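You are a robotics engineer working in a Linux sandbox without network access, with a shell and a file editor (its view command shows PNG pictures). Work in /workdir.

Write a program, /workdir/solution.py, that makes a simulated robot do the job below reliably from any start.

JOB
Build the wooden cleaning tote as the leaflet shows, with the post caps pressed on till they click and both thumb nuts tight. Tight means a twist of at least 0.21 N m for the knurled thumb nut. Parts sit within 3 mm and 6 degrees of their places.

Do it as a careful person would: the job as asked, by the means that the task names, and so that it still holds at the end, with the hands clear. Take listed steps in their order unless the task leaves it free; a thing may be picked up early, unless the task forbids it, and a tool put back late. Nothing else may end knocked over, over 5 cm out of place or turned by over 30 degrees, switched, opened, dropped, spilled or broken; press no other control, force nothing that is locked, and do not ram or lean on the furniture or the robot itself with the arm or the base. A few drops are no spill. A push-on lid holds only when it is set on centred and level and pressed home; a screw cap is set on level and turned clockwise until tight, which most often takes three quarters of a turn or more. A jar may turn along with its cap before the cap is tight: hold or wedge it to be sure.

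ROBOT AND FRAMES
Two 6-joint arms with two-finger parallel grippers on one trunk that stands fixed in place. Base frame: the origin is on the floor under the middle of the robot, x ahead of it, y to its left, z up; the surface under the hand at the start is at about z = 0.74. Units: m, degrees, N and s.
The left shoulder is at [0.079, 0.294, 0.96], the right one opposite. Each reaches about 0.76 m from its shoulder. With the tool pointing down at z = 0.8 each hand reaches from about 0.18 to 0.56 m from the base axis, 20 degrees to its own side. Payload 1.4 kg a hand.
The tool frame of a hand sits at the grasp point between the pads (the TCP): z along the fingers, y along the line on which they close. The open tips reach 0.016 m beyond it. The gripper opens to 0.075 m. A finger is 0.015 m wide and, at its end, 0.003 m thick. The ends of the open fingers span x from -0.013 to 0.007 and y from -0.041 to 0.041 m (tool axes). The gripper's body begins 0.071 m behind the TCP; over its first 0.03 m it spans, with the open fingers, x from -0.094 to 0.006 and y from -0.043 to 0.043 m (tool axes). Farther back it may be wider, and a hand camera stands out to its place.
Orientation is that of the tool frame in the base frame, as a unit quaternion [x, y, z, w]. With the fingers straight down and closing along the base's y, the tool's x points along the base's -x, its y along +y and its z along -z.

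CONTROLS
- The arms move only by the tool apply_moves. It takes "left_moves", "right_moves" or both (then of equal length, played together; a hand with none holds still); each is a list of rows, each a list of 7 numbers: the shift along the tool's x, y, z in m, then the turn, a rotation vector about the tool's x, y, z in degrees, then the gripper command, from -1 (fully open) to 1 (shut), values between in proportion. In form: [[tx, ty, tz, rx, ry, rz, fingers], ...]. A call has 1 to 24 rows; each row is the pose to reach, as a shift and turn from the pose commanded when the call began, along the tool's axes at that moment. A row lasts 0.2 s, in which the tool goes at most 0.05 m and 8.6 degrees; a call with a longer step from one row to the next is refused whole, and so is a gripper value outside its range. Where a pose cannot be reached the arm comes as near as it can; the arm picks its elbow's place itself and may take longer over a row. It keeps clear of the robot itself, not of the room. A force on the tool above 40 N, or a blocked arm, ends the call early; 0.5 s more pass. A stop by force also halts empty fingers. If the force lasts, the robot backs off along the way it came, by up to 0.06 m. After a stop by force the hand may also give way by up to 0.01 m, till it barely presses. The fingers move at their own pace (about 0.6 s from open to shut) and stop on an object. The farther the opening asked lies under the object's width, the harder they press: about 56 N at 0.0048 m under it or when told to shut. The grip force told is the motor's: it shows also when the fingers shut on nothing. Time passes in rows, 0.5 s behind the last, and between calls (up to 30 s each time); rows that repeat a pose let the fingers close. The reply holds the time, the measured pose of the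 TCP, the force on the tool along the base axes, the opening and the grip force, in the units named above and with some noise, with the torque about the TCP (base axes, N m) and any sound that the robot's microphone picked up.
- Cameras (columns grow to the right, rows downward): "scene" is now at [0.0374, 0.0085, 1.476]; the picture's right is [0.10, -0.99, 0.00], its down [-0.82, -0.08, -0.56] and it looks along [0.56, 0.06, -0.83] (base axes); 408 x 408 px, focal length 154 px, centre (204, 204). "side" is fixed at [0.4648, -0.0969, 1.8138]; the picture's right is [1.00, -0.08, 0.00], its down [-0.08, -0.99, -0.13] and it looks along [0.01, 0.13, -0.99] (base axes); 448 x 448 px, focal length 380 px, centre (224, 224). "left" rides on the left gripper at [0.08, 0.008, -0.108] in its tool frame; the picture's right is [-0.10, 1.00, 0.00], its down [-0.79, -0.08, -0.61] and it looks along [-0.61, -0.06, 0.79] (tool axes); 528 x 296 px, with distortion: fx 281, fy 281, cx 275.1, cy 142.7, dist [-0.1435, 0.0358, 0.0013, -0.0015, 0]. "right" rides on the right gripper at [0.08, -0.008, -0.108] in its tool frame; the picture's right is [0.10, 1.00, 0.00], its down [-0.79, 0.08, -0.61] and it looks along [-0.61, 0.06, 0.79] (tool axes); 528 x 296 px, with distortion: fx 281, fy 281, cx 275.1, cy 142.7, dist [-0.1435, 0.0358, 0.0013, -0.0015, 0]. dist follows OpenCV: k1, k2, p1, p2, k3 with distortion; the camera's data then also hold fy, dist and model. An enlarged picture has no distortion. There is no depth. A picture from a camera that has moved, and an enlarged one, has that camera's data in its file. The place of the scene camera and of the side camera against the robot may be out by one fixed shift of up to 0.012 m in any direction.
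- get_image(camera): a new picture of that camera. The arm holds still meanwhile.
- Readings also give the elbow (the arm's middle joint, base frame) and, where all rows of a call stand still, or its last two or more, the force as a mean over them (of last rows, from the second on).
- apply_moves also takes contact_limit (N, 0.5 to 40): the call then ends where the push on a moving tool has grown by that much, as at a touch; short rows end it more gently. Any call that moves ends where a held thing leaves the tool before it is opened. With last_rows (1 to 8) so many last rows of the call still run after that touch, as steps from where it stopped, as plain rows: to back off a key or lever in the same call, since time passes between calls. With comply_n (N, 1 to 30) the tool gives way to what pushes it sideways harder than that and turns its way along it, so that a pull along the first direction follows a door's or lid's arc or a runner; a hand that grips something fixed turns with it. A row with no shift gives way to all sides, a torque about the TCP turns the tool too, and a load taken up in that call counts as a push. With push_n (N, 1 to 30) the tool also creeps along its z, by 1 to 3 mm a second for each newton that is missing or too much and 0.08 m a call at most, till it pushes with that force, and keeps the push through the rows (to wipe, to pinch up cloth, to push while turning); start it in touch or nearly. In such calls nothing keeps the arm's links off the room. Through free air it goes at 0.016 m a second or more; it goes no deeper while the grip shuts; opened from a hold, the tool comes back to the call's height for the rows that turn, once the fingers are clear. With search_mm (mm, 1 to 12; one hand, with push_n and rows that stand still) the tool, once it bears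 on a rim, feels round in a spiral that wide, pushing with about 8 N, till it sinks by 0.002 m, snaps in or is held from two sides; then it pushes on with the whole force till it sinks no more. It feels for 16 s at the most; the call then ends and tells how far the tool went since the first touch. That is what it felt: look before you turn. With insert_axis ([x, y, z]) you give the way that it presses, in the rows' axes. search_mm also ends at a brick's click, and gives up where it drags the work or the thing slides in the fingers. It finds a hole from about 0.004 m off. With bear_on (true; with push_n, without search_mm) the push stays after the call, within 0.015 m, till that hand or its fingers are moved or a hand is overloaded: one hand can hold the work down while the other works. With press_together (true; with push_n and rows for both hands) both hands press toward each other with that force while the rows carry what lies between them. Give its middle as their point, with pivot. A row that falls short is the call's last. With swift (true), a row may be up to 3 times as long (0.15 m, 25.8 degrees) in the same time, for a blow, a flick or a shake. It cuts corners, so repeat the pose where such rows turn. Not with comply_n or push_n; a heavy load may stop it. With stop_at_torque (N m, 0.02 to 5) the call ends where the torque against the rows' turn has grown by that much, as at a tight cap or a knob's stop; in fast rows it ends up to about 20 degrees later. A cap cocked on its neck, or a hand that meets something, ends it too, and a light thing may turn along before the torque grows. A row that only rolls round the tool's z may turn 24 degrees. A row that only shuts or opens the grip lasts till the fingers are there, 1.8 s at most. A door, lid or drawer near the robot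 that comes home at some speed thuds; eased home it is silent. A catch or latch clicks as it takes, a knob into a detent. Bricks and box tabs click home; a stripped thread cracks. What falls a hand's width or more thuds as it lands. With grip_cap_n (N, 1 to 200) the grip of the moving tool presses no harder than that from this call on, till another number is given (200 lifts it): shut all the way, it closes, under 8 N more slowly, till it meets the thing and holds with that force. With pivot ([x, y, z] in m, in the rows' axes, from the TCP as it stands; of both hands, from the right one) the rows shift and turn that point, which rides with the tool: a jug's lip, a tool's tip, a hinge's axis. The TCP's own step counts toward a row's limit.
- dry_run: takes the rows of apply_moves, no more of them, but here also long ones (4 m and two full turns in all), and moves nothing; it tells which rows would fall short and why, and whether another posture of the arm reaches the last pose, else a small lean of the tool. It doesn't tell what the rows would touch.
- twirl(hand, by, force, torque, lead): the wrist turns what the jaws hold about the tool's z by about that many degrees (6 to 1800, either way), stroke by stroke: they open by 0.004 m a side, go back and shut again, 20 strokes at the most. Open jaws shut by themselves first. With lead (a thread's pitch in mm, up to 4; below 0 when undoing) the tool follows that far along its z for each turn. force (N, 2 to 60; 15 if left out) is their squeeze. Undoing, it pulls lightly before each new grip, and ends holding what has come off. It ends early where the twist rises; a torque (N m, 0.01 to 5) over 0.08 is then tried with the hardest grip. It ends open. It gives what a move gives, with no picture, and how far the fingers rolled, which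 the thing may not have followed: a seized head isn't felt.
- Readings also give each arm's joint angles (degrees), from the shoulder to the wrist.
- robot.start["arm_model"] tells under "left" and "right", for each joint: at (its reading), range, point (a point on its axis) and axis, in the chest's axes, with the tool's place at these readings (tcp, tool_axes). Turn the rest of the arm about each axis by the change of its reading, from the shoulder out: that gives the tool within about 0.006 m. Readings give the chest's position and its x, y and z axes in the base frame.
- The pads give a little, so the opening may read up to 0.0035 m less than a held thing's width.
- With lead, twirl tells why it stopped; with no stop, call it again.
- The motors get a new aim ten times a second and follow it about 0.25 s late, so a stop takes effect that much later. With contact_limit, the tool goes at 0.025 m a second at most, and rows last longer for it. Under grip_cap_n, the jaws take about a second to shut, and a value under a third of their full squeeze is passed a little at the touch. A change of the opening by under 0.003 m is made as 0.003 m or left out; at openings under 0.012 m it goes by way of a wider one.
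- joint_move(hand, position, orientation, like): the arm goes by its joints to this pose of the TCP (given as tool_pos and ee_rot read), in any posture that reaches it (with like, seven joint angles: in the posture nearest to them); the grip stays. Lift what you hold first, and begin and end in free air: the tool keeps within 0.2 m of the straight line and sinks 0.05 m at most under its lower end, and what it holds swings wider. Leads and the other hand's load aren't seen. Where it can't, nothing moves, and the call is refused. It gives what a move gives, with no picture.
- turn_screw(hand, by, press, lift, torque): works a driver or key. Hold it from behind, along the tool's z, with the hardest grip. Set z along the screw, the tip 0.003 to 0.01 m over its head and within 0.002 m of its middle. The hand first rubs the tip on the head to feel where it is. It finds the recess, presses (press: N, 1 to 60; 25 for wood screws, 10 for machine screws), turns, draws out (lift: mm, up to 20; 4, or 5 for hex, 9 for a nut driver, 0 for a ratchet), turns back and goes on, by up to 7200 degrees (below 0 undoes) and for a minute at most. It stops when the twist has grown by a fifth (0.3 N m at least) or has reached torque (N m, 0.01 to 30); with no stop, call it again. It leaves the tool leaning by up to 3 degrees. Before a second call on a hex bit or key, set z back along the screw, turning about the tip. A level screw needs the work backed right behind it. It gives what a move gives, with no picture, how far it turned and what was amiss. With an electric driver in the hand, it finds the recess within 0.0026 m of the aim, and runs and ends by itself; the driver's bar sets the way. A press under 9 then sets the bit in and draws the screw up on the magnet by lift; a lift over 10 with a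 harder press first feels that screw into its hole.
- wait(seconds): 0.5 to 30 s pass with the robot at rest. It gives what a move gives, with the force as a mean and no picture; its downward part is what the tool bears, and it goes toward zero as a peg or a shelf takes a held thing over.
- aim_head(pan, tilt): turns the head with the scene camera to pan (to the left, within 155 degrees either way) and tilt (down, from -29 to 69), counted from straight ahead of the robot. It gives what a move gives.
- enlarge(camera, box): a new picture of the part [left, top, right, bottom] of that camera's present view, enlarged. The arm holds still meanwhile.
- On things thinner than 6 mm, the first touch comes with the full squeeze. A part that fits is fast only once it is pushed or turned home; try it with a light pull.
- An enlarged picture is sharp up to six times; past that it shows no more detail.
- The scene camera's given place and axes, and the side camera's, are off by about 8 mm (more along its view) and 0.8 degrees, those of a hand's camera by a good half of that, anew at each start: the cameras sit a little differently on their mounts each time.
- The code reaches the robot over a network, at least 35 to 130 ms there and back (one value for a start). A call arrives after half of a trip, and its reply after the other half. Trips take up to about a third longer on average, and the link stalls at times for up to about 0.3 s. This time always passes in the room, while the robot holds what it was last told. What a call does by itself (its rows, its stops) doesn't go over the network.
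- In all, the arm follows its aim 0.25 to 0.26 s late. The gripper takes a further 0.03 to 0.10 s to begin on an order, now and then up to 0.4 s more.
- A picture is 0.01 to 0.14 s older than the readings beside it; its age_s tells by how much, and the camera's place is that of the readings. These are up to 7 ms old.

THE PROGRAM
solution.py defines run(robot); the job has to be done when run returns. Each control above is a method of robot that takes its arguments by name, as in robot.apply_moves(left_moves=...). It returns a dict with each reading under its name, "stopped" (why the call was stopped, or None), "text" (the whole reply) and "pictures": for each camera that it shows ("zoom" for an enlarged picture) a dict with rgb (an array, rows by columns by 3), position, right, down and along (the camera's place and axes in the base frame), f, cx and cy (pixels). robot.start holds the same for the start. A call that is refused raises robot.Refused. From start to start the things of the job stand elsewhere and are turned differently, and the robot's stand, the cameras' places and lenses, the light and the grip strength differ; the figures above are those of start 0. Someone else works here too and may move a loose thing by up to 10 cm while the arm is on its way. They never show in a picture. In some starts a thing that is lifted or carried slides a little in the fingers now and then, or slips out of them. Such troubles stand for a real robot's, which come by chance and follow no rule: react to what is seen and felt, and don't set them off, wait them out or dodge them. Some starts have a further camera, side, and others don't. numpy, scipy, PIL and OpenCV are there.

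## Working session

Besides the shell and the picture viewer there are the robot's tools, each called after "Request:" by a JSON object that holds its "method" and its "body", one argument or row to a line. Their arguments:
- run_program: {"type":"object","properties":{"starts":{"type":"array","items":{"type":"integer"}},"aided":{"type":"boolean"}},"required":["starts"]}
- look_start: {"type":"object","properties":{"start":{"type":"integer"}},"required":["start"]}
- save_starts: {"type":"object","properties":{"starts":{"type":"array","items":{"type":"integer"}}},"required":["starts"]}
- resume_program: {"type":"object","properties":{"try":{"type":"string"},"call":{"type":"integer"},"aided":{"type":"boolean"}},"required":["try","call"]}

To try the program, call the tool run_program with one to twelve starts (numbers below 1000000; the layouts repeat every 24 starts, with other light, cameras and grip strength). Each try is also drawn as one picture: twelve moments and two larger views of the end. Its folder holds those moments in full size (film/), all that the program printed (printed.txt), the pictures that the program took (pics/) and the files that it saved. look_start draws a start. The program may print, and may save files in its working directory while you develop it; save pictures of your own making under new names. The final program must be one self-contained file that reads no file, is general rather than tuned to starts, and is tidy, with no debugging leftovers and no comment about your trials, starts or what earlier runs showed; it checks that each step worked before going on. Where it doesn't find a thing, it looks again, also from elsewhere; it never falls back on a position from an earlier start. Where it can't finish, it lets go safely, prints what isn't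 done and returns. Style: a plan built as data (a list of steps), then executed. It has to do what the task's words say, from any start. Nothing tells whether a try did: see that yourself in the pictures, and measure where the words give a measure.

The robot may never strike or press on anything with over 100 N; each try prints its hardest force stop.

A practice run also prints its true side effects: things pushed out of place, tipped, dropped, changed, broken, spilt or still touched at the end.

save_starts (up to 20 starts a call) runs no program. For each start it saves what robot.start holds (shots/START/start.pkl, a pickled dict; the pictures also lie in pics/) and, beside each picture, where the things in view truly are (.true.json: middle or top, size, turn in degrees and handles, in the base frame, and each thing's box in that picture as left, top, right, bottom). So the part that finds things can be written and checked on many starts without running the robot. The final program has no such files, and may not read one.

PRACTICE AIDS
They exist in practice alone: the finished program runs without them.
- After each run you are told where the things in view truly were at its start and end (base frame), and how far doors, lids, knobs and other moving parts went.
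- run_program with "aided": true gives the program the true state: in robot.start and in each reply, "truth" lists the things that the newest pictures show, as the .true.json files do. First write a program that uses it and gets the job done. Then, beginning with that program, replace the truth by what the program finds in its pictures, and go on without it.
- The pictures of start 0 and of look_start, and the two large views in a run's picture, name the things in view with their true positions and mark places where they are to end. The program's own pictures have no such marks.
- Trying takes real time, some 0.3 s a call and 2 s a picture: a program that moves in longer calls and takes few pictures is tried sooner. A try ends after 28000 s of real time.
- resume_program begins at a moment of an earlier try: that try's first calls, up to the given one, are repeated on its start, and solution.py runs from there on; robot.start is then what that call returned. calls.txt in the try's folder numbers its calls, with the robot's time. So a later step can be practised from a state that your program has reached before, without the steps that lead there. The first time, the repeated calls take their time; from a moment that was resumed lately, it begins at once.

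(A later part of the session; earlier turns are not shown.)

Request:
{"method": "run_program", "body": {
  "starts": [300,301,302,303,304,305,306,307,308,309,310,311]
}}

```text
start 300: the program ran to its end; ended at 1669 s after 1084 calls; force stops 0; side effects: none; picture: runs/037_start300/film.png
truly, at the start (base frame, m): tote base middle [0.64, 0.066, 0.834], turned -178.0 degrees; grooved post middle [0.421, 0.057, 0.78], turned -137.0 degrees; grooved post middle [0.371, -0.123, 0.78], turned 112.0 degrees; grooved post middle [0.447, -0.238, 0.78], turned 111.0 degrees; grooved post middle [0.288, -0.123, 0.78], turned 74.0 degrees; tote panel middle [0.364, 0.32, 0.783], turned -84.0 degrees; tote panel middle [0.432, 0.327, 0.783], turned -84.0 degrees; tote panel middle [0.466, 0.33, 0.783], turned -84.0 degrees; tote panel middle [0.567, 0.34, 0.783], turned -84.0 degrees; tote panel middle [0.398, 0.324, 0.783], turned -84.0 degrees; tote panel middle [0.533, 0.337, 0.783], turned -84.0 degrees; tote panel middle [0.5, 0.334, 0.783], turned -84.0 degrees; handle bar middle [0.407, 0.154, 0.747], turned 99.0 degrees; post cap middle [0.451, -0.055, 0.751], turned -151.0 degrees; post cap middle [0.533, -0.203, 0.751], turned -92.0 degrees; post cap middle [0.287, -0.284, 0.751], turned -13.0 degrees
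truly, at the end (base frame, m): tote base middle [0.408, 0.16, 0.834], turned -179.0 degrees; grooved post middle [0.517, 0.217, 0.79], turned -88.0 degrees; grooved post middle [0.519, 0.108, 0.79], turned 91.0 degrees; grooved post middle [0.3, 0.102, 0.79], turned -89.0 degrees; grooved post middle [0.298, 0.212, 0.79], turned 1.0 degrees; tote panel middle [0.464, 0.106, 0.792], turned 1.0 degrees; tote panel middle [0.355, 0.104, 0.792], turned 2.0 degrees; tote panel middle [0.352, 0.213, 0.792], turned 2.0 degrees; tote panel middle [0.462, 0.216, 0.792], turned -179.0 degrees; tote panel middle [0.299, 0.157, 0.792], turned -89.0 degrees; tote panel middle [0.518, 0.162, 0.792], turned -89.0 degrees; tote panel middle [0.408, 0.16, 0.792], turned 92.0 degrees; handle bar middle [0.408, 0.161, 0.912], turned 1.0 degrees; post cap middle [0.517, 0.218, 0.841], turned 165.0 degrees; post cap middle [0.299, 0.103, 0.841], turned -31.0 degrees; post cap middle [0.519, 0.108, 0.841], turned -44.0 degrees
The thumb nut 1 bears 0.46 N m.
The thumb nut 2 bears 0.47 N m.
The tote is built.

start 301: the program ran to its end; ended at 1870 s after 1195 calls; force stops 0; side effects: none; picture: runs/037_start301/film.png
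truly, at the start (base frame, m): tote base middle [0.324, 0.115, 0.834], turned -92.0 degrees; grooved post middle [0.295, -0.147, 0.78], turned 55.0 degrees; grooved post middle [0.341, -0.268, 0.78], turned 140.0 degrees; grooved post middle [0.207, -0.225, 0.78], turned -89.0 degrees; grooved post middle [0.414, -0.36, 0.78], turned -147.0 degrees; tote panel middle [0.28, 0.428, 0.783], turned -93.0 degrees; tote panel middle [0.348, 0.425, 0.783], turned -93.0 degrees; tote panel middle [0.382, 0.423, 0.783], turned -93.0 degrees; tote panel middle [0.484, 0.418, 0.783], turned -93.0 degrees; tote panel middle [0.314, 0.427, 0.783], turned -93.0 degrees; tote panel middle [0.45, 0.42, 0.783], turned -93.0 degrees; tote panel middle [0.416, 0.422, 0.783], turned -93.0 degrees; handle bar middle [0.238, 0.324, 0.747], turned 94.0 degrees; post cap middle [0.195, -0.042, 0.751], turned 46.0 degrees; post cap middle [0.353, -0.077, 0.751], turned -117.0 degrees; post cap middle [0.295, -0.09, 0.751], turned -148.0 degrees
truly, at the end (base frame, m): tote base middle [0.427, 0.186, 0.834], turned -121.0 degrees; grooved post middle [0.437, 0.309, 0.79], turned 59.0 degrees; grooved post middle [0.417, 0.064, 0.79], turned 149.0 degrees; grooved post middle [0.531, 0.252, 0.79], turned -121.0 degrees; grooved post middle [0.323, 0.121, 0.79], turned -123.0 degrees; tote panel middle [0.409, 0.262, 0.792], turned -121.0 degrees; tote panel middle [0.352, 0.167, 0.792], turned 59.0 degrees; tote panel middle [0.503, 0.205, 0.792], turned -121.0 degrees; tote panel middle [0.446, 0.111, 0.792], turned 59.0 degrees; tote panel middle [0.483, 0.28, 0.792], turned 149.0 degrees; tote panel middle [0.369, 0.092, 0.792], turned 149.0 degrees; tote panel middle [0.427,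 0.186, 0.792], turned 148.0 degrees; handle bar middle [0.427, 0.187, 0.912], turned 58.0 degrees; post cap middle [0.438, 0.309, 0.841], turned -30.0 degrees; post cap middle [0.417, 0.064, 0.841], turned 94.0 degrees; post cap middle [0.323, 0.121, 0.841], turned 91.0 degrees
put in the corner post 1: the post does not go in
put in the corner post 1: the post does not go in
press on the post cap 4: the cap cannot be made out in the fingers
The thumb nut 1 bears 0.44 N m.
The thumb nut 2 bears 0.45 N m.
The tote is built.

start 302: the program ran to its end; ended at 1804 s after 1109 calls; force stops 0; side effects: none; picture: runs/037_start302/film.png
truly, at the start (base frame, m): tote base middle [0.485, 0.099, 0.834], turned -93.0 degrees; grooved post middle [0.418, -0.233, 0.78], turned -162.0 degrees; grooved post middle [0.408, -0.083, 0.78], turned 146.0 degrees; grooved post middle [0.419, -0.144, 0.78], turned -102.0 degrees; grooved post middle [0.493, -0.23, 0.78], turned -80.0 degrees; tote panel middle [0.388, 0.337, 0.783], turned -75.0 degrees; tote panel middle [0.454, 0.355, 0.783], turned -75.0 degrees; tote panel middle [0.487, 0.363, 0.783], turned -75.0 degrees; tote panel middle [0.585, 0.39, 0.783], turned -75.0 degrees; tote panel middle [0.421, 0.346, 0.783], turned -75.0 degrees; tote panel middle [0.552, 0.381, 0.783], turned -75.0 degrees; tote panel middle [0.52, 0.372, 0.783], turned -75.0 degrees; handle bar middle [0.289, 0.025, 0.747], turned 140.0 degrees; post cap middle [0.545, -0.127, 0.751], turned -96.0 degrees; post cap middle [0.486, -0.071, 0.751], turned 68.0 degrees; post cap middle [0.257, -0.093, 0.751], turned 4.0 degrees
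truly, at the end (base frame, m): tote base middle [0.356, 0.103, 0.834], turned -93.0 degrees; grooved post middle [0.295, -0.003, 0.79], turned -94.0 degrees; grooved post middle [0.308, 0.216, 0.79], turned 86.0 degrees; grooved post middle [0.417, 0.21, 0.79], turned -3.0 degrees; grooved post middle [0.405, -0.01, 0.79], turned -3.0 degrees; tote panel middle [0.407, 0.045, 0.792], turned -93.0 degrees; tote panel middle [0.414, 0.155, 0.792], turned 87.0 degrees; tote panel middle [0.304, 0.162, 0.792], turned 86.0 degrees; tote panel middle [0.298, 0.051, 0.792], turned 87.0 degrees; tote panel middle [0.362, 0.213, 0.792], turned -4.0 degrees; tote panel middle [0.35, -0.006, 0.792], turned -3.0 degrees; tote panel middle [0.356, 0.103, 0.792], turned 177.0 degrees; handle bar middle [0.355, 0.103, 0.912], turned 87.0 degrees; post cap middle [0.404, -0.01, 0.841], turned -115.0 degrees; post cap middle [0.417, 0.21, 0.841], turned -83.0 degrees; post cap middle [0.307, 0.216, 0.841], turned 105.0 degrees
The thumb nut 1 bears 0.43 N m.
The thumb nut 2 bears 0.46 N m.
The tote is built.

start 303: the program ran to its end; ended at 1747 s after 1130 calls; force stops 0; side effects: none; picture: runs/037_start303/film.png
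truly, at the start (base frame, m): tote base middle [0.479, 0.062, 0.834], turned -157.0 degrees; grooved post middle [0.464, -0.316, 0.78], turned -54.0 degrees; grooved post middle [0.466, -0.092, 0.78], turned -89.0 degrees; grooved post middle [0.298, -0.272, 0.78], turned 93.0 degrees; grooved post middle [0.369, -0.121, 0.78], turned 16.0 degrees; tote panel middle [0.217, 0.309, 0.783], turned -108.0 degrees; tote panel middle [0.281, 0.288, 0.783], turned -108.0 degrees; tote panel middle [0.314, 0.277, 0.783], turned -108.0 degrees; tote panel middle [0.411, 0.246, 0.783], turned -108.0 degrees; tote panel middle [0.249, 0.298, 0.783], turned -108.0 degrees; tote panel middle [0.378, 0.256, 0.783], turned -108.0 degrees; tote panel middle [0.346, 0.267, 0.783], turned -108.0 degrees; handle bar middle [0.267, 0.047, 0.747], turned 1.0 degrees; post cap middle [0.411, -0.216, 0.751], turned -99.0 degrees; post cap middle [0.502, -0.38, 0.751], turned -143.0 degrees; post cap middle [0.209, -0.202, 0.751], turned -124.0 degrees
truly, at the end (base frame, m): tote base middle [0.383, 0.102, 0.834], turned -172.0 degrees; grooved post middle [0.281, 0.033, 0.79], turned 6.0 degrees; grooved post middle [0.266, 0.142, 0.79], turned 8.0 degrees; grooved post middle [0.499, 0.062, 0.79], turned 98.0 degrees; grooved post middle [0.485, 0.171, 0.79], turned 8.0 degrees; tote panel middle [0.336, 0.041, 0.792], turned -172.0 degrees; tote panel middle [0.321, 0.149, 0.792], turned -172.0 degrees; tote panel middle [0.445, 0.055, 0.792], turned -172.0 degrees; tote panel middle [0.429, 0.164, 0.792], turned 7.0 degrees; tote panel middle [0.274, 0.088, 0.792], turned 98.0 degrees; tote panel middle [0.491, 0.117, 0.792], turned 98.0 degrees; tote panel middle [0.383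, 0.103, 0.792], turned 98.0 degrees; handle bar middle [0.383, 0.103, 0.912], turned 8.0 degrees; post cap middle [0.499, 0.062, 0.841], turned -31.0 degrees; post cap middle [0.266, 0.142, 0.841], turned -45.0 degrees; post cap middle [0.281, 0.033, 0.841], turned -72.0 degrees
The thumb nut 1 bears 0.45 N m.
screw on the thumb nut 2: the nut is not in the fingers
The thumb nut 2 bears 0.43 N m.
The tote is built.

start 304: the program ran to its end; ended at 1857 s after 1168 calls; force stops 0; side effects: none; picture: runs/037_start304/film.png
truly, at the start (base frame, m): tote base middle [0.499, 0.042, 0.834], turned -92.0 degrees; grooved post middle [0.317, -0.246, 0.78], turned 115.0 degrees; grooved post middle [0.645, 0.118, 0.78], turned 12.0 degrees; grooved post middle [0.37, -0.226, 0.78], turned -76.0 degrees; grooved post middle [0.432, -0.271, 0.78], turned -100.0 degrees; tote panel middle [0.448, 0.286, 0.783], turned -98.0 degrees; tote panel middle [0.515, 0.276, 0.783], turned -98.0 degrees; tote panel middle [0.549, 0.271, 0.783], turned -98.0 degrees; tote panel middle [0.65, 0.257, 0.783], turned -98.0 degrees; tote panel middle [0.482, 0.281, 0.783], turned -98.0 degrees; tote panel middle [0.616, 0.262, 0.783], turned -98.0 degrees; tote panel middle [0.583, 0.266, 0.783], turned -98.0 degrees; handle bar middle [0.317, 0.184, 0.747], turned 4.0 degrees; post cap middle [0.46, -0.345, 0.751], turned 85.0 degrees; post cap middle [0.526, -0.251, 0.751], turned -170.0 degrees; post cap middle [0.561, -0.324, 0.751], turned -47.0 degrees
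truly, at the end (base frame, m): tote base middle [0.369, 0.061, 0.834], turned -94.0 degrees; grooved post middle [0.307, -0.046, 0.79], turned 177.0 degrees; grooved post middle [0.321, 0.174, 0.79], turned -4.0 degrees; grooved post middle [0.416, -0.053, 0.79], turned -4.0 degrees; grooved post middle [0.431, 0.166, 0.79], turned -4.0 degrees; tote panel middle [0.42, 0.002, 0.792], turned 86.0 degrees; tote panel middle [0.311, 0.009, 0.792], turned 86.0 degrees; tote panel middle [0.427, 0.112, 0.792], turned -94.0 degrees; tote panel middle [0.318, 0.119, 0.792], turned 87.0 degrees; tote panel middle [0.362, -0.05, 0.792], turned 176.0 degrees; tote panel middle [0.375, 0.17, 0.792], turned 176.0 degrees; tote panel middle [0.369, 0.06, 0.792], turned 176.0 degrees; handle bar middle [0.369, 0.061, 0.912], turned 86.0 degrees; post cap middle [0.431, 0.167, 0.841], turned 138.0 degrees; post cap middle [0.307, -0.046, 0.841], turned -115.0 degrees; post cap middle [0.321, 0.174, 0.841], turned 175.0 degrees
set the base within reach: the arm was stopped in row 7 (right hand): the held thing left the tool; the commanded pose is now the measured one
The thumb nut 1 bears 0.44 N m.
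The thumb nut 2 bears 0.46 N m.
The tote is built.

start 305: the program ran to its end; ended at 1739 s after 1141 calls; force stops 0; side effects: none; picture: runs/037_start305/film.png
truly, at the start (base frame, m): tote base middle [0.472, 0.1, 0.834], turned 87.0 degrees; grooved post middle [0.631, 0.08, 0.78], turned -101.0 degrees; grooved post middle [0.439, -0.283, 0.78], turned -54.0 degrees; grooved post middle [0.478, -0.11, 0.78], turned -6.0 degrees; grooved post middle [0.354, -0.408, 0.78], turned 105.0 degrees; tote panel middle [0.37, 0.3, 0.783], turned -73.0 degrees; tote panel middle [0.435, 0.32, 0.783], turned -73.0 degrees; tote panel middle [0.468, 0.33, 0.783], turned -73.0 degrees; tote panel middle [0.565, 0.36, 0.783], turned -73.0 degrees; tote panel middle [0.403, 0.31, 0.783], turned -73.0 degrees; tote panel middle [0.533, 0.35, 0.783], turned -73.0 degrees; tote panel middle [0.5, 0.34, 0.783], turned -73.0 degrees; handle bar middle [0.312, 0.071, 0.747], turned 42.0 degrees; post cap middle [0.353, -0.314, 0.751], turned 160.0 degrees; post cap middle [0.449, -0.182, 0.751], turned -17.0 degrees; post cap middle [0.378, -0.139, 0.751], turned 120.0 degrees
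truly, at the end (base frame, m): tote base middle [0.336, 0.063, 0.834], turned 85.0 degrees; grooved post middle [0.291, 0.176, 0.79], turned -95.0 degrees; grooved post middle [0.381, -0.052, 0.79], turned -94.0 degrees; grooved post middle [0.4, 0.167, 0.79], turned -5.0 degrees; grooved post middle [0.272, -0.043, 0.79], turned 175.0 degrees; tote panel middle [0.286, 0.121, 0.792], turned -95.0 degrees; tote panel middle [0.385, 0.003, 0.792], turned -95.0 degrees; tote panel middle [0.395, 0.113, 0.792], turned 85.0 degrees; tote panel middle [0.276, 0.012, 0.792], turned 85.0 degrees; tote panel middle [0.327, -0.048, 0.792], turned -5.0 degrees; tote panel middle [0.345, 0.172, 0.792], turned -5.0 degrees; tote panel middle [0.336, 0.063, 0.792], turned -4.0 degrees; handle bar middle [0.336, 0.062, 0.912], turned 85.0 degrees; post cap middle [0.29, 0.177, 0.841], turned 138.0 degrees; post cap middle [0.272, -0.042, 0.841], turned -7.0 degrees; post cap middle [0.381, -0.052, 0.841], turned 130.0 degrees
press on the post cap 3: something has been moved
The thumb nut 1 bears 0.44 N m.
The thumb nut 2 bears 0.46 N m.
The tote is built.

start 306: the program ran to its end; ended at 1836 s after 1098 calls; force stops 0; side effects: none; picture: runs/037_start306/film.png
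truly, at the start (base frame, m): tote base middle [0.518, 0.178, 0.834], turned -94.0 degrees; grooved post middle [0.552, -0.239, 0.78], turned 16.0 degrees; grooved post middle [0.348, -0.054, 0.78], turned 134.0 degrees; grooved post middle [0.551, -0.33, 0.78], turned -112.0 degrees; grooved post middle [0.451, -0.076, 0.78], turned -144.0 degrees; tote panel middle [0.429, 0.406, 0.783], turned -90.0 degrees; tote panel middle [0.497, 0.407, 0.783], turned -90.0 degrees; tote panel middle [0.531, 0.407, 0.783], turned -90.0 degrees; tote panel middle [0.633, 0.408, 0.783], turned -90.0 degrees; tote panel middle [0.463, 0.406, 0.783], turned -90.0 degrees; tote panel middle [0.599, 0.407, 0.783], turned -90.0 degrees; tote panel middle [0.565, 0.407, 0.783], turned -90.0 degrees; handle bar middle [0.339, 0.266, 0.747], turned 25.0 degrees; post cap middle [0.599, -0.172, 0.751], turned 10.0 degrees; post cap middle [0.311, -0.214, 0.751], turned 176.0 degrees; post cap middle [0.509, -0.06, 0.751], turned -50.0 degrees
truly, at the end (base frame, m): tote base middle [0.361, 0.161, 0.834], turned -94.0 degrees; grooved post middle [0.423, 0.267, 0.79], turned -94.0 degrees; grooved post middle [0.408, 0.048, 0.79], turned 86.0 degrees; grooved post middle [0.314, 0.275, 0.79], turned -94.0 degrees; grooved post middle [0.299, 0.055, 0.79], turned 86.0 degrees; tote panel middle [0.302, 0.11, 0.792], turned 86.0 degrees; tote panel middle [0.419, 0.212, 0.792], turned -94.0 degrees; tote panel middle [0.31, 0.22, 0.792], turned 86.0 degrees; tote panel middle [0.412, 0.103, 0.792], turned -94.0 degrees; tote panel middle [0.368, 0.271, 0.792], turned 176.0 degrees; tote panel middle [0.353, 0.052, 0.792], turned 176.0 degrees; tote panel middle [0.36, 0.161,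 0.792], turned 176.0 degrees; handle bar middle [0.36, 0.161, 0.912], turned 86.0 degrees; post cap middle [0.423, 0.267, 0.841], turned -38.0 degrees; post cap middle [0.299, 0.055, 0.841], turned -84.0 degrees; post cap middle [0.409, 0.048, 0.841], turned 21.0 degrees
The thumb nut 1 bears 0.50 N m.
The thumb nut 2 bears 0.46 N m.
The tote is built.

start 307: the program ran to its end; ended at 1820 s after 1201 calls; force stops 0; side effects: none; picture: runs/037_start307/film.png
truly, at the start (base frame, m): tote base middle [0.663, 0.061, 0.834], turned -177.0 degrees; grooved post middle [0.5, -0.272, 0.78], turned -10.0 degrees; grooved post middle [0.353, -0.127, 0.78], turned 73.0 degrees; grooved post middle [0.485, -0.224, 0.78], turned 163.0 degrees; grooved post middle [0.401, -0.386, 0.78], turned 75.0 degrees; tote panel middle [0.406, 0.273, 0.783], turned -79.0 degrees; tote panel middle [0.472, 0.286, 0.783], turned -79.0 degrees; tote panel middle [0.506, 0.293, 0.783], turned -79.0 degrees; tote panel middle [0.606, 0.313, 0.783], turned -79.0 degrees; tote panel middle [0.439, 0.279, 0.783], turned -79.0 degrees; tote panel middle [0.572, 0.306, 0.783], turned -79.0 degrees; tote panel middle [0.539, 0.299, 0.783], turned -79.0 degrees; handle bar middle [0.411, 0.082, 0.747], turned -170.0 degrees; post cap middle [0.333, -0.398, 0.751], turned 117.0 degrees; post cap middle [0.446, -0.501, 0.751], turned 134.0 degrees; post cap middle [0.367, -0.058, 0.751], turned 21.0 degrees
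truly, at the end (base frame, m): tote base middle [0.367, 0.063, 0.834], turned 83.0 degrees; grooved post middle [0.434, 0.165, 0.79], turned -6.0 degrees; grooved post middle [0.408, -0.052, 0.79], turned 83.0 degrees; grooved post middle [0.299, -0.04, 0.79], turned 173.0 degrees; grooved post middle [0.326, 0.179, 0.79], turned 83.0 degrees; tote panel middle [0.415, 0.002, 0.792], turned -97.0 degrees; tote panel middle [0.319, 0.125, 0.792], turned -97.0 degrees; tote panel middle [0.428, 0.111, 0.792], turned -97.0 degrees; tote panel middle [0.305, 0.015, 0.792], turned 83.0 degrees; tote panel middle [0.353, -0.046, 0.792], turned -7.0 degrees; tote panel middle [0.38, 0.172, 0.792], turned -7.0 degrees; tote panel middle [0.366, 0.063, 0.792], turned -7.0 degrees; handle bar middle [0.367, 0.063, 0.912], turned -97.0 degrees; post cap middle [0.299, -0.039, 0.841], turned -143.0 degrees; post cap middle [0.326, 0.179, 0.841], turned -52.0 degrees; post cap middle [0.408, -0.053, 0.841], turned -16.0 degrees
set the base within reach: the base has to be gripped anew
The thumb nut 1 bears 0.55 N m.
The thumb nut 2 bears 0.46 N m.
The tote is built.

start 308: the program ran to its end; ended at 3281 s after 2043 calls; force stops 0; side effects: none; picture: runs/037_start308/film.png
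truly, at the start (base frame, m): tote base middle [0.442, 0.118, 0.834], turned -164.0 degrees; grooved post middle [0.263, -0.426, 0.78], turned -44.0 degrees; grooved post middle [0.456, -0.238, 0.78], turned 51.0 degrees; grooved post middle [0.234, -0.204, 0.78], turned 45.0 degrees; grooved post middle [0.462, -0.395, 0.78], turned 137.0 degrees; tote panel middle [0.366, 0.3, 0.783], turned -63.0 degrees; tote panel middle [0.427, 0.331, 0.783], turned -63.0 degrees; tote panel middle [0.457, 0.346, 0.783], turned -63.0 degrees; tote panel middle [0.549, 0.392, 0.783], turned -63.0 degrees; tote panel middle [0.397, 0.315, 0.783], turned -63.0 degrees; tote panel middle [0.518, 0.376, 0.783], turned -63.0 degrees; tote panel middle [0.488, 0.361, 0.783], turned -63.0 degrees; handle bar middle [0.367, -0.099, 0.747], turned 34.0 degrees; post cap middle [0.213, -0.059, 0.751], turned 2.0 degrees; post cap middle [0.47, -0.08, 0.751], turned 175.0 degrees; post cap middle [0.307, -0.352, 0.751], turned 6.0 degrees
truly, at the end (base frame, m): tote base middle [0.354, 0.064, 0.834], turned -90.0 degrees; grooved post middle [0.3, -0.046, 0.79], turned 0.0 degrees; grooved post middle [0.408, 0.175, 0.79], turned 0.0 degrees; grooved post middle [0.299, 0.174, 0.79], turned 0.0 degrees; grooved post middle [0.41, -0.045, 0.79], turned -179.0 degrees; tote panel middle [0.41, 0.01, 0.792], turned -90.0 degrees; tote panel middle [0.409, 0.119, 0.792], turned -90.0 degrees; tote panel middle [0.299, 0.119, 0.792], turned -90.0 degrees; tote panel middle [0.3, 0.009, 0.792], turned 90.0 degrees; tote panel middle [0.354, 0.174, 0.792], turned 0.0 degrees; tote panel middle [0.355, -0.045, 0.792], turned 0.0 degrees; tote panel middle [0.354, 0.064, 0.792], turned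 1.0 degrees; handle bar middle [0.354, 0.063, 0.912], turned 90.0 degrees; post cap middle [0.41, -0.045, 0.841], turned 4.0 degrees; post cap middle [0.299, 0.174, 0.841], turned 143.0 degrees; post cap middle [0.409, 0.175, 0.841], turned -69.0 degrees
screw on the thumb nut 1: the arm was stopped in row 7 (right hand): the held thing left the tool; the commanded pose is now the measured one
screw on the thumb nut 1: the nut is not in its seat
screw on the thumb nut 1: the nut is not as it was seen before
screw on the thumb nut 1: the nut is not as it was seen before
screw on the thumb nut 1: something holds the hand back
screw on the thumb nut 1: something holds the hand back
screw on the thumb nut 1: there is no free spot for the nut
screw on the thumb nut 1: something holds the hand back
screw on the thumb nut 1: there is no free spot for the nut
screw on the thumb nut 1: something holds the hand back
screw on the thumb nut 1: something holds the hand back
screw on the thumb nut 1: the nut does not go in
The thumb nut 1 bears 0.44 N m.
screw on the thumb nut 2: no thumb nut 2 is to be seen
screw on the thumb nut 2: no thumb nut 2 is to be seen
screw on the thumb nut 2: no thumb nut 2 is to be seen
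screw on the thumb nut 2: no thumb nut 2 is to be seen
screw on the thumb nut 2: no thumb nut 2 is to be seen
screw on the thumb nut 2: no thumb nut 2 is to be seen
screw on the thumb nut 2: no thumb nut 2 is to be seen
screw on the thumb nut 2: no thumb nut 2 is to be seen
screw on the thumb nut 2: no thumb nut 2 is to be seen
screw on the thumb nut 2: no thumb nut 2 is to be seen
screw on the thumb nut 2: no thumb nut 2 is to be seen
screw on the thumb nut 2: no thumb nut 2 is to be seen
screw on the thumb nut 2: no thumb nut 2 is to be seen
screw on the thumb nut 2: no thumb nut 2 is to be seen
screw on the thumb nut 2: no thumb nut 2 is to be seen
screw on the thumb nut 2: no thumb nut 2 is to be seen
Not done: screw on the thumb nut 2; put the rack back; take the hands clear

start 309: the program ran to its end; ended at 1753 s after 1119 calls; force stops 0; side effects: none; picture: runs/037_start309/film.png
truly, at the start (base frame, m): tote base middle [0.514, 0.082, 0.834], turned 102.0 degrees; grooved post middle [0.443, -0.296, 0.78], turned -63.0 degrees; grooved post middle [0.708, 0.07, 0.78], turned -134.0 degrees; grooved post middle [0.573, -0.271, 0.78], turned 76.0 degrees; grooved post middle [0.55, -0.418, 0.78], turned 161.0 degrees; tote panel middle [0.394, 0.336, 0.783], turned -79.0 degrees; tote panel middle [0.461, 0.349, 0.783], turned -79.0 degrees; tote panel middle [0.494, 0.356, 0.783], turned -79.0 degrees; tote panel middle [0.594, 0.376, 0.783], turned -79.0 degrees; tote panel middle [0.427, 0.342, 0.783], turned -79.0 degrees; tote panel middle [0.561, 0.369, 0.783], turned -79.0 degrees; tote panel middle [0.527, 0.362, 0.783], turned -79.0 degrees; handle bar middle [0.364, 0.045, 0.747], turned 166.0 degrees; post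 cap middle [0.463, -0.212, 0.751], turned 146.0 degrees; post cap middle [0.618, -0.44, 0.751], turned 60.0 degrees; post cap middle [0.562, -0.124, 0.751], turned -111.0 degrees
truly, at the end (base frame, m): tote base middle [0.355, 0.083, 0.834], turned 87.0 degrees; grooved post middle [0.405, -0.029, 0.79], turned -93.0 degrees; grooved post middle [0.306, 0.196, 0.79], turned 86.0 degrees; grooved post middle [0.415, 0.19, 0.79], turned 178.0 degrees; grooved post middle [0.295, -0.024, 0.79], turned 177.0 degrees; tote panel middle [0.298, 0.031, 0.792], turned -93.0 degrees; tote panel middle [0.412, 0.135, 0.792], turned -93.0 degrees; tote panel middle [0.303, 0.14, 0.792], turned 87.0 degrees; tote panel middle [0.408, 0.026, 0.792], turned 87.0 degrees; tote panel middle [0.351, -0.026, 0.792], turned -3.0 degrees; tote panel middle [0.36, 0.192, 0.792], turned -3.0 degrees; tote panel middle [0.356, 0.083, 0.792], turned 177.0 degrees; handle bar middle [0.356, 0.083, 0.912], turned -92.0 degrees; post cap middle [0.295, -0.024, 0.841], turned -157.0 degrees; post cap middle [0.306, 0.196, 0.841], turned -47.0 degrees; post cap middle [0.415, 0.19, 0.841], turned 157.0 degrees
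The thumb nut 1 bears 0.44 N m.
The thumb nut 2 bears 0.44 N m.
The tote is built.

start 310: the program ran to its end; ended at 1892 s after 1196 calls; force stops 0; side effects: none; picture: runs/037_start310/film.png
truly, at the start (base frame, m): tote base middle [0.482, 0.034, 0.834], turned -83.0 degrees; grooved post middle [0.24, 0.074, 0.78], turned -13.0 degrees; grooved post middle [0.372, -0.259, 0.78], turned 165.0 degrees; grooved post middle [0.265, -0.056, 0.78], turned 94.0 degrees; grooved post middle [0.281, -0.234, 0.78], turned -52.0 degrees; tote panel middle [0.445, 0.326, 0.783], turned -111.0 degrees; tote panel middle [0.509, 0.302, 0.783], turned -111.0 degrees; tote panel middle [0.541, 0.29, 0.783], turned -111.0 degrees; tote panel middle [0.636, 0.255, 0.783], turned -111.0 degrees; tote panel middle [0.477, 0.314, 0.783], turned -111.0 degrees; tote panel middle [0.604, 0.267, 0.783], turned -111.0 degrees; tote panel middle [0.573, 0.279, 0.783], turned -111.0 degrees; handle bar middle [0.341, 0.089, 0.747], turned 176.0 degrees; post cap middle [0.323, -0.358, 0.751], turned 176.0 degrees; post cap middle [0.456, -0.331, 0.751], turned -144.0 degrees; post cap middle [0.277, -0.157, 0.751], turned 3.0 degrees
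truly, at the end (base frame, m): tote base middle [0.382, 0.077, 0.834], turned -99.0 degrees; grooved post middle [0.31, -0.023, 0.79], turned -99.0 degrees; grooved post middle [0.345, 0.194, 0.79], turned -8.0 degrees; grooved post middle [0.418, -0.041, 0.79], turned 81.0 degrees; grooved post middle [0.454, 0.177, 0.79], turned 80.0 degrees; tote panel middle [0.427, 0.014, 0.792], turned 81.0 degrees; tote panel middle [0.319, 0.031, 0.792], turned 81.0 degrees; tote panel middle [0.336, 0.14, 0.792], turned -99.0 degrees; tote panel middle [0.445, 0.123, 0.792], turned 81.0 degrees; tote panel middle [0.399, 0.186, 0.792], turned 171.0 degrees; tote panel middle [0.364, -0.032, 0.792], turned 171.0 degrees; tote panel middle [0.382, 0.077, 0.792], turned 171.0 degrees; handle bar middle [0.381, 0.077, 0.912], turned -99.0 degrees; post cap middle [0.454, 0.177, 0.841], turned 61.0 degrees; post cap middle [0.345, 0.194, 0.841], turned 146.0 degrees; post cap middle [0.419, -0.04, 0.841], turned 99.0 degrees
lay out the parts that the tote would hem in: the arm was stopped in row 1 (left hand): the arm was blocked (forearm on something outside); the commanded pose is now the measured one
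The thumb nut 1 bears 0.47 N m.
The thumb nut 2 bears 0.46 N m.
The tote is built.

start 311: the program ran to its end; ended at 1833 s after 1229 calls; force stops 0; side effects: none; picture: runs/037_start311/film.png
truly, at the start (base frame, m): tote base middle [0.478, 0.121, 0.834], turned 82.0 degrees; grooved post middle [0.516, -0.299, 0.78], turned -179.0 degrees; grooved post middle [0.533, -0.184, 0.78], turned -123.0 degrees; grooved post middle [0.499, -0.064, 0.78], turned 12.0 degrees; grooved post middle [0.474, -0.329, 0.78], turned 106.0 degrees; tote panel middle [0.281, 0.38, 0.783], turned -100.0 degrees; tote panel middle [0.348, 0.368, 0.783], turned -100.0 degrees; tote panel middle [0.381, 0.362, 0.783], turned -100.0 degrees; tote panel middle [0.482, 0.344, 0.783], turned -100.0 degrees; tote panel middle [0.315, 0.374, 0.783], turned -100.0 degrees; tote panel middle [0.448, 0.35, 0.783], turned -100.0 degrees; tote panel middle [0.415, 0.356, 0.783], turned -100.0 degrees; handle bar middle [0.295, -0.014, 0.747], turned 111.0 degrees; post cap middle [0.566, -0.423, 0.751], turned -20.0 degrees; post cap middle [0.43, -0.116, 0.751], turned 62.0 degrees; post cap middle [0.256, -0.211, 0.751], turned 76.0 degrees
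truly, at the end (base frame, m): tote base middle [0.327, 0.291, 0.834], turned 58.0 degrees; grooved post middle [0.315, 0.169, 0.79], turned 149.0 degrees; grooved post middle [0.431, 0.356, 0.79], turned -32.0 degrees; grooved post middle [0.338, 0.414, 0.79], turned -122.0 degrees; grooved post middle [0.223, 0.227, 0.79], turned 58.0 degrees; tote panel middle [0.309, 0.367, 0.792], turned -122.0 degrees; tote panel middle [0.252, 0.274, 0.792], turned 58.0 degrees; tote panel middle [0.345, 0.216, 0.792], turned 58.0 degrees; tote panel middle [0.402, 0.309, 0.792], turned -122.0 degrees; tote panel middle [0.269, 0.197, 0.792], turned 148.0 degrees; tote panel middle [0.384, 0.385, 0.792], turned 148.0 degrees; tote panel middle [0.327, 0.291, 0.792], turned 148.0 degrees; handle bar middle [0.327, 0.291, 0.912], turned -122.0 degrees; post cap middle [0.316, 0.169, 0.841], turned 54.0 degrees; post cap middle [0.338, 0.414, 0.841], turned 47.0 degrees; post cap middle [0.222, 0.227, 0.841], turned 0.0 degrees
screw on the thumb nut 1: something holds the hand back
The thumb nut 1 bears 0.49 N m.
The thumb nut 2 bears 0.44 N m.
put the rack back: there is no way to move the rack
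put the rack back: there is no way to move the rack
put the rack back: there is no way to move the rack
put the rack back: there is no way to move the rack
put the rack back: there is no way to move the rack
put the rack back: there is no way to move the rack
put the rack back: there is no way to move the rack
put the rack back: there is no way to move the rack
put the rack back: there is no way to move the rack
put the rack back: there is no way to move the rack
put the rack back: there is no way to move the rack
put the rack back: there is no way to move the rack
put the rack back: there is no way to move the rack
put the rack back: there is no way to move the rack
put the rack back: there is no way to move the rack
put the rack back: there is no way to move the rack
Not done: put the rack back; take the hands clear
```

```bash
cd /workdir; ls runs/037_start308 runs/037_start308/film | head -40; ls runs/037_start308/pics | wc -l; grep -n -i -E "stopped|left the tool|thud|click" runs/037_start308/calls.txt | tail -20 | cut -c1-250; head -5 runs/037_start308/calls.txt | cut -c1-300
```

```text
runs/037_start308:
calls.txt
film
film.png
pics
printed.txt
solution.py

runs/037_start308/film:
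00_0s.png
01_86s.png
02_192s.png
03_300s.png
04_480s.png
05_740s.png
06_1128s.png
07_1389s.png
08_1711s.png
09_2110s.png
10_2887s.png
11_3281s.png
1546
1 3.8 s apply_moves
2 8.7 s apply_moves
3 9.8 s aim_head
4 9.9 s enlarge
5 9.9 s enlarge
```

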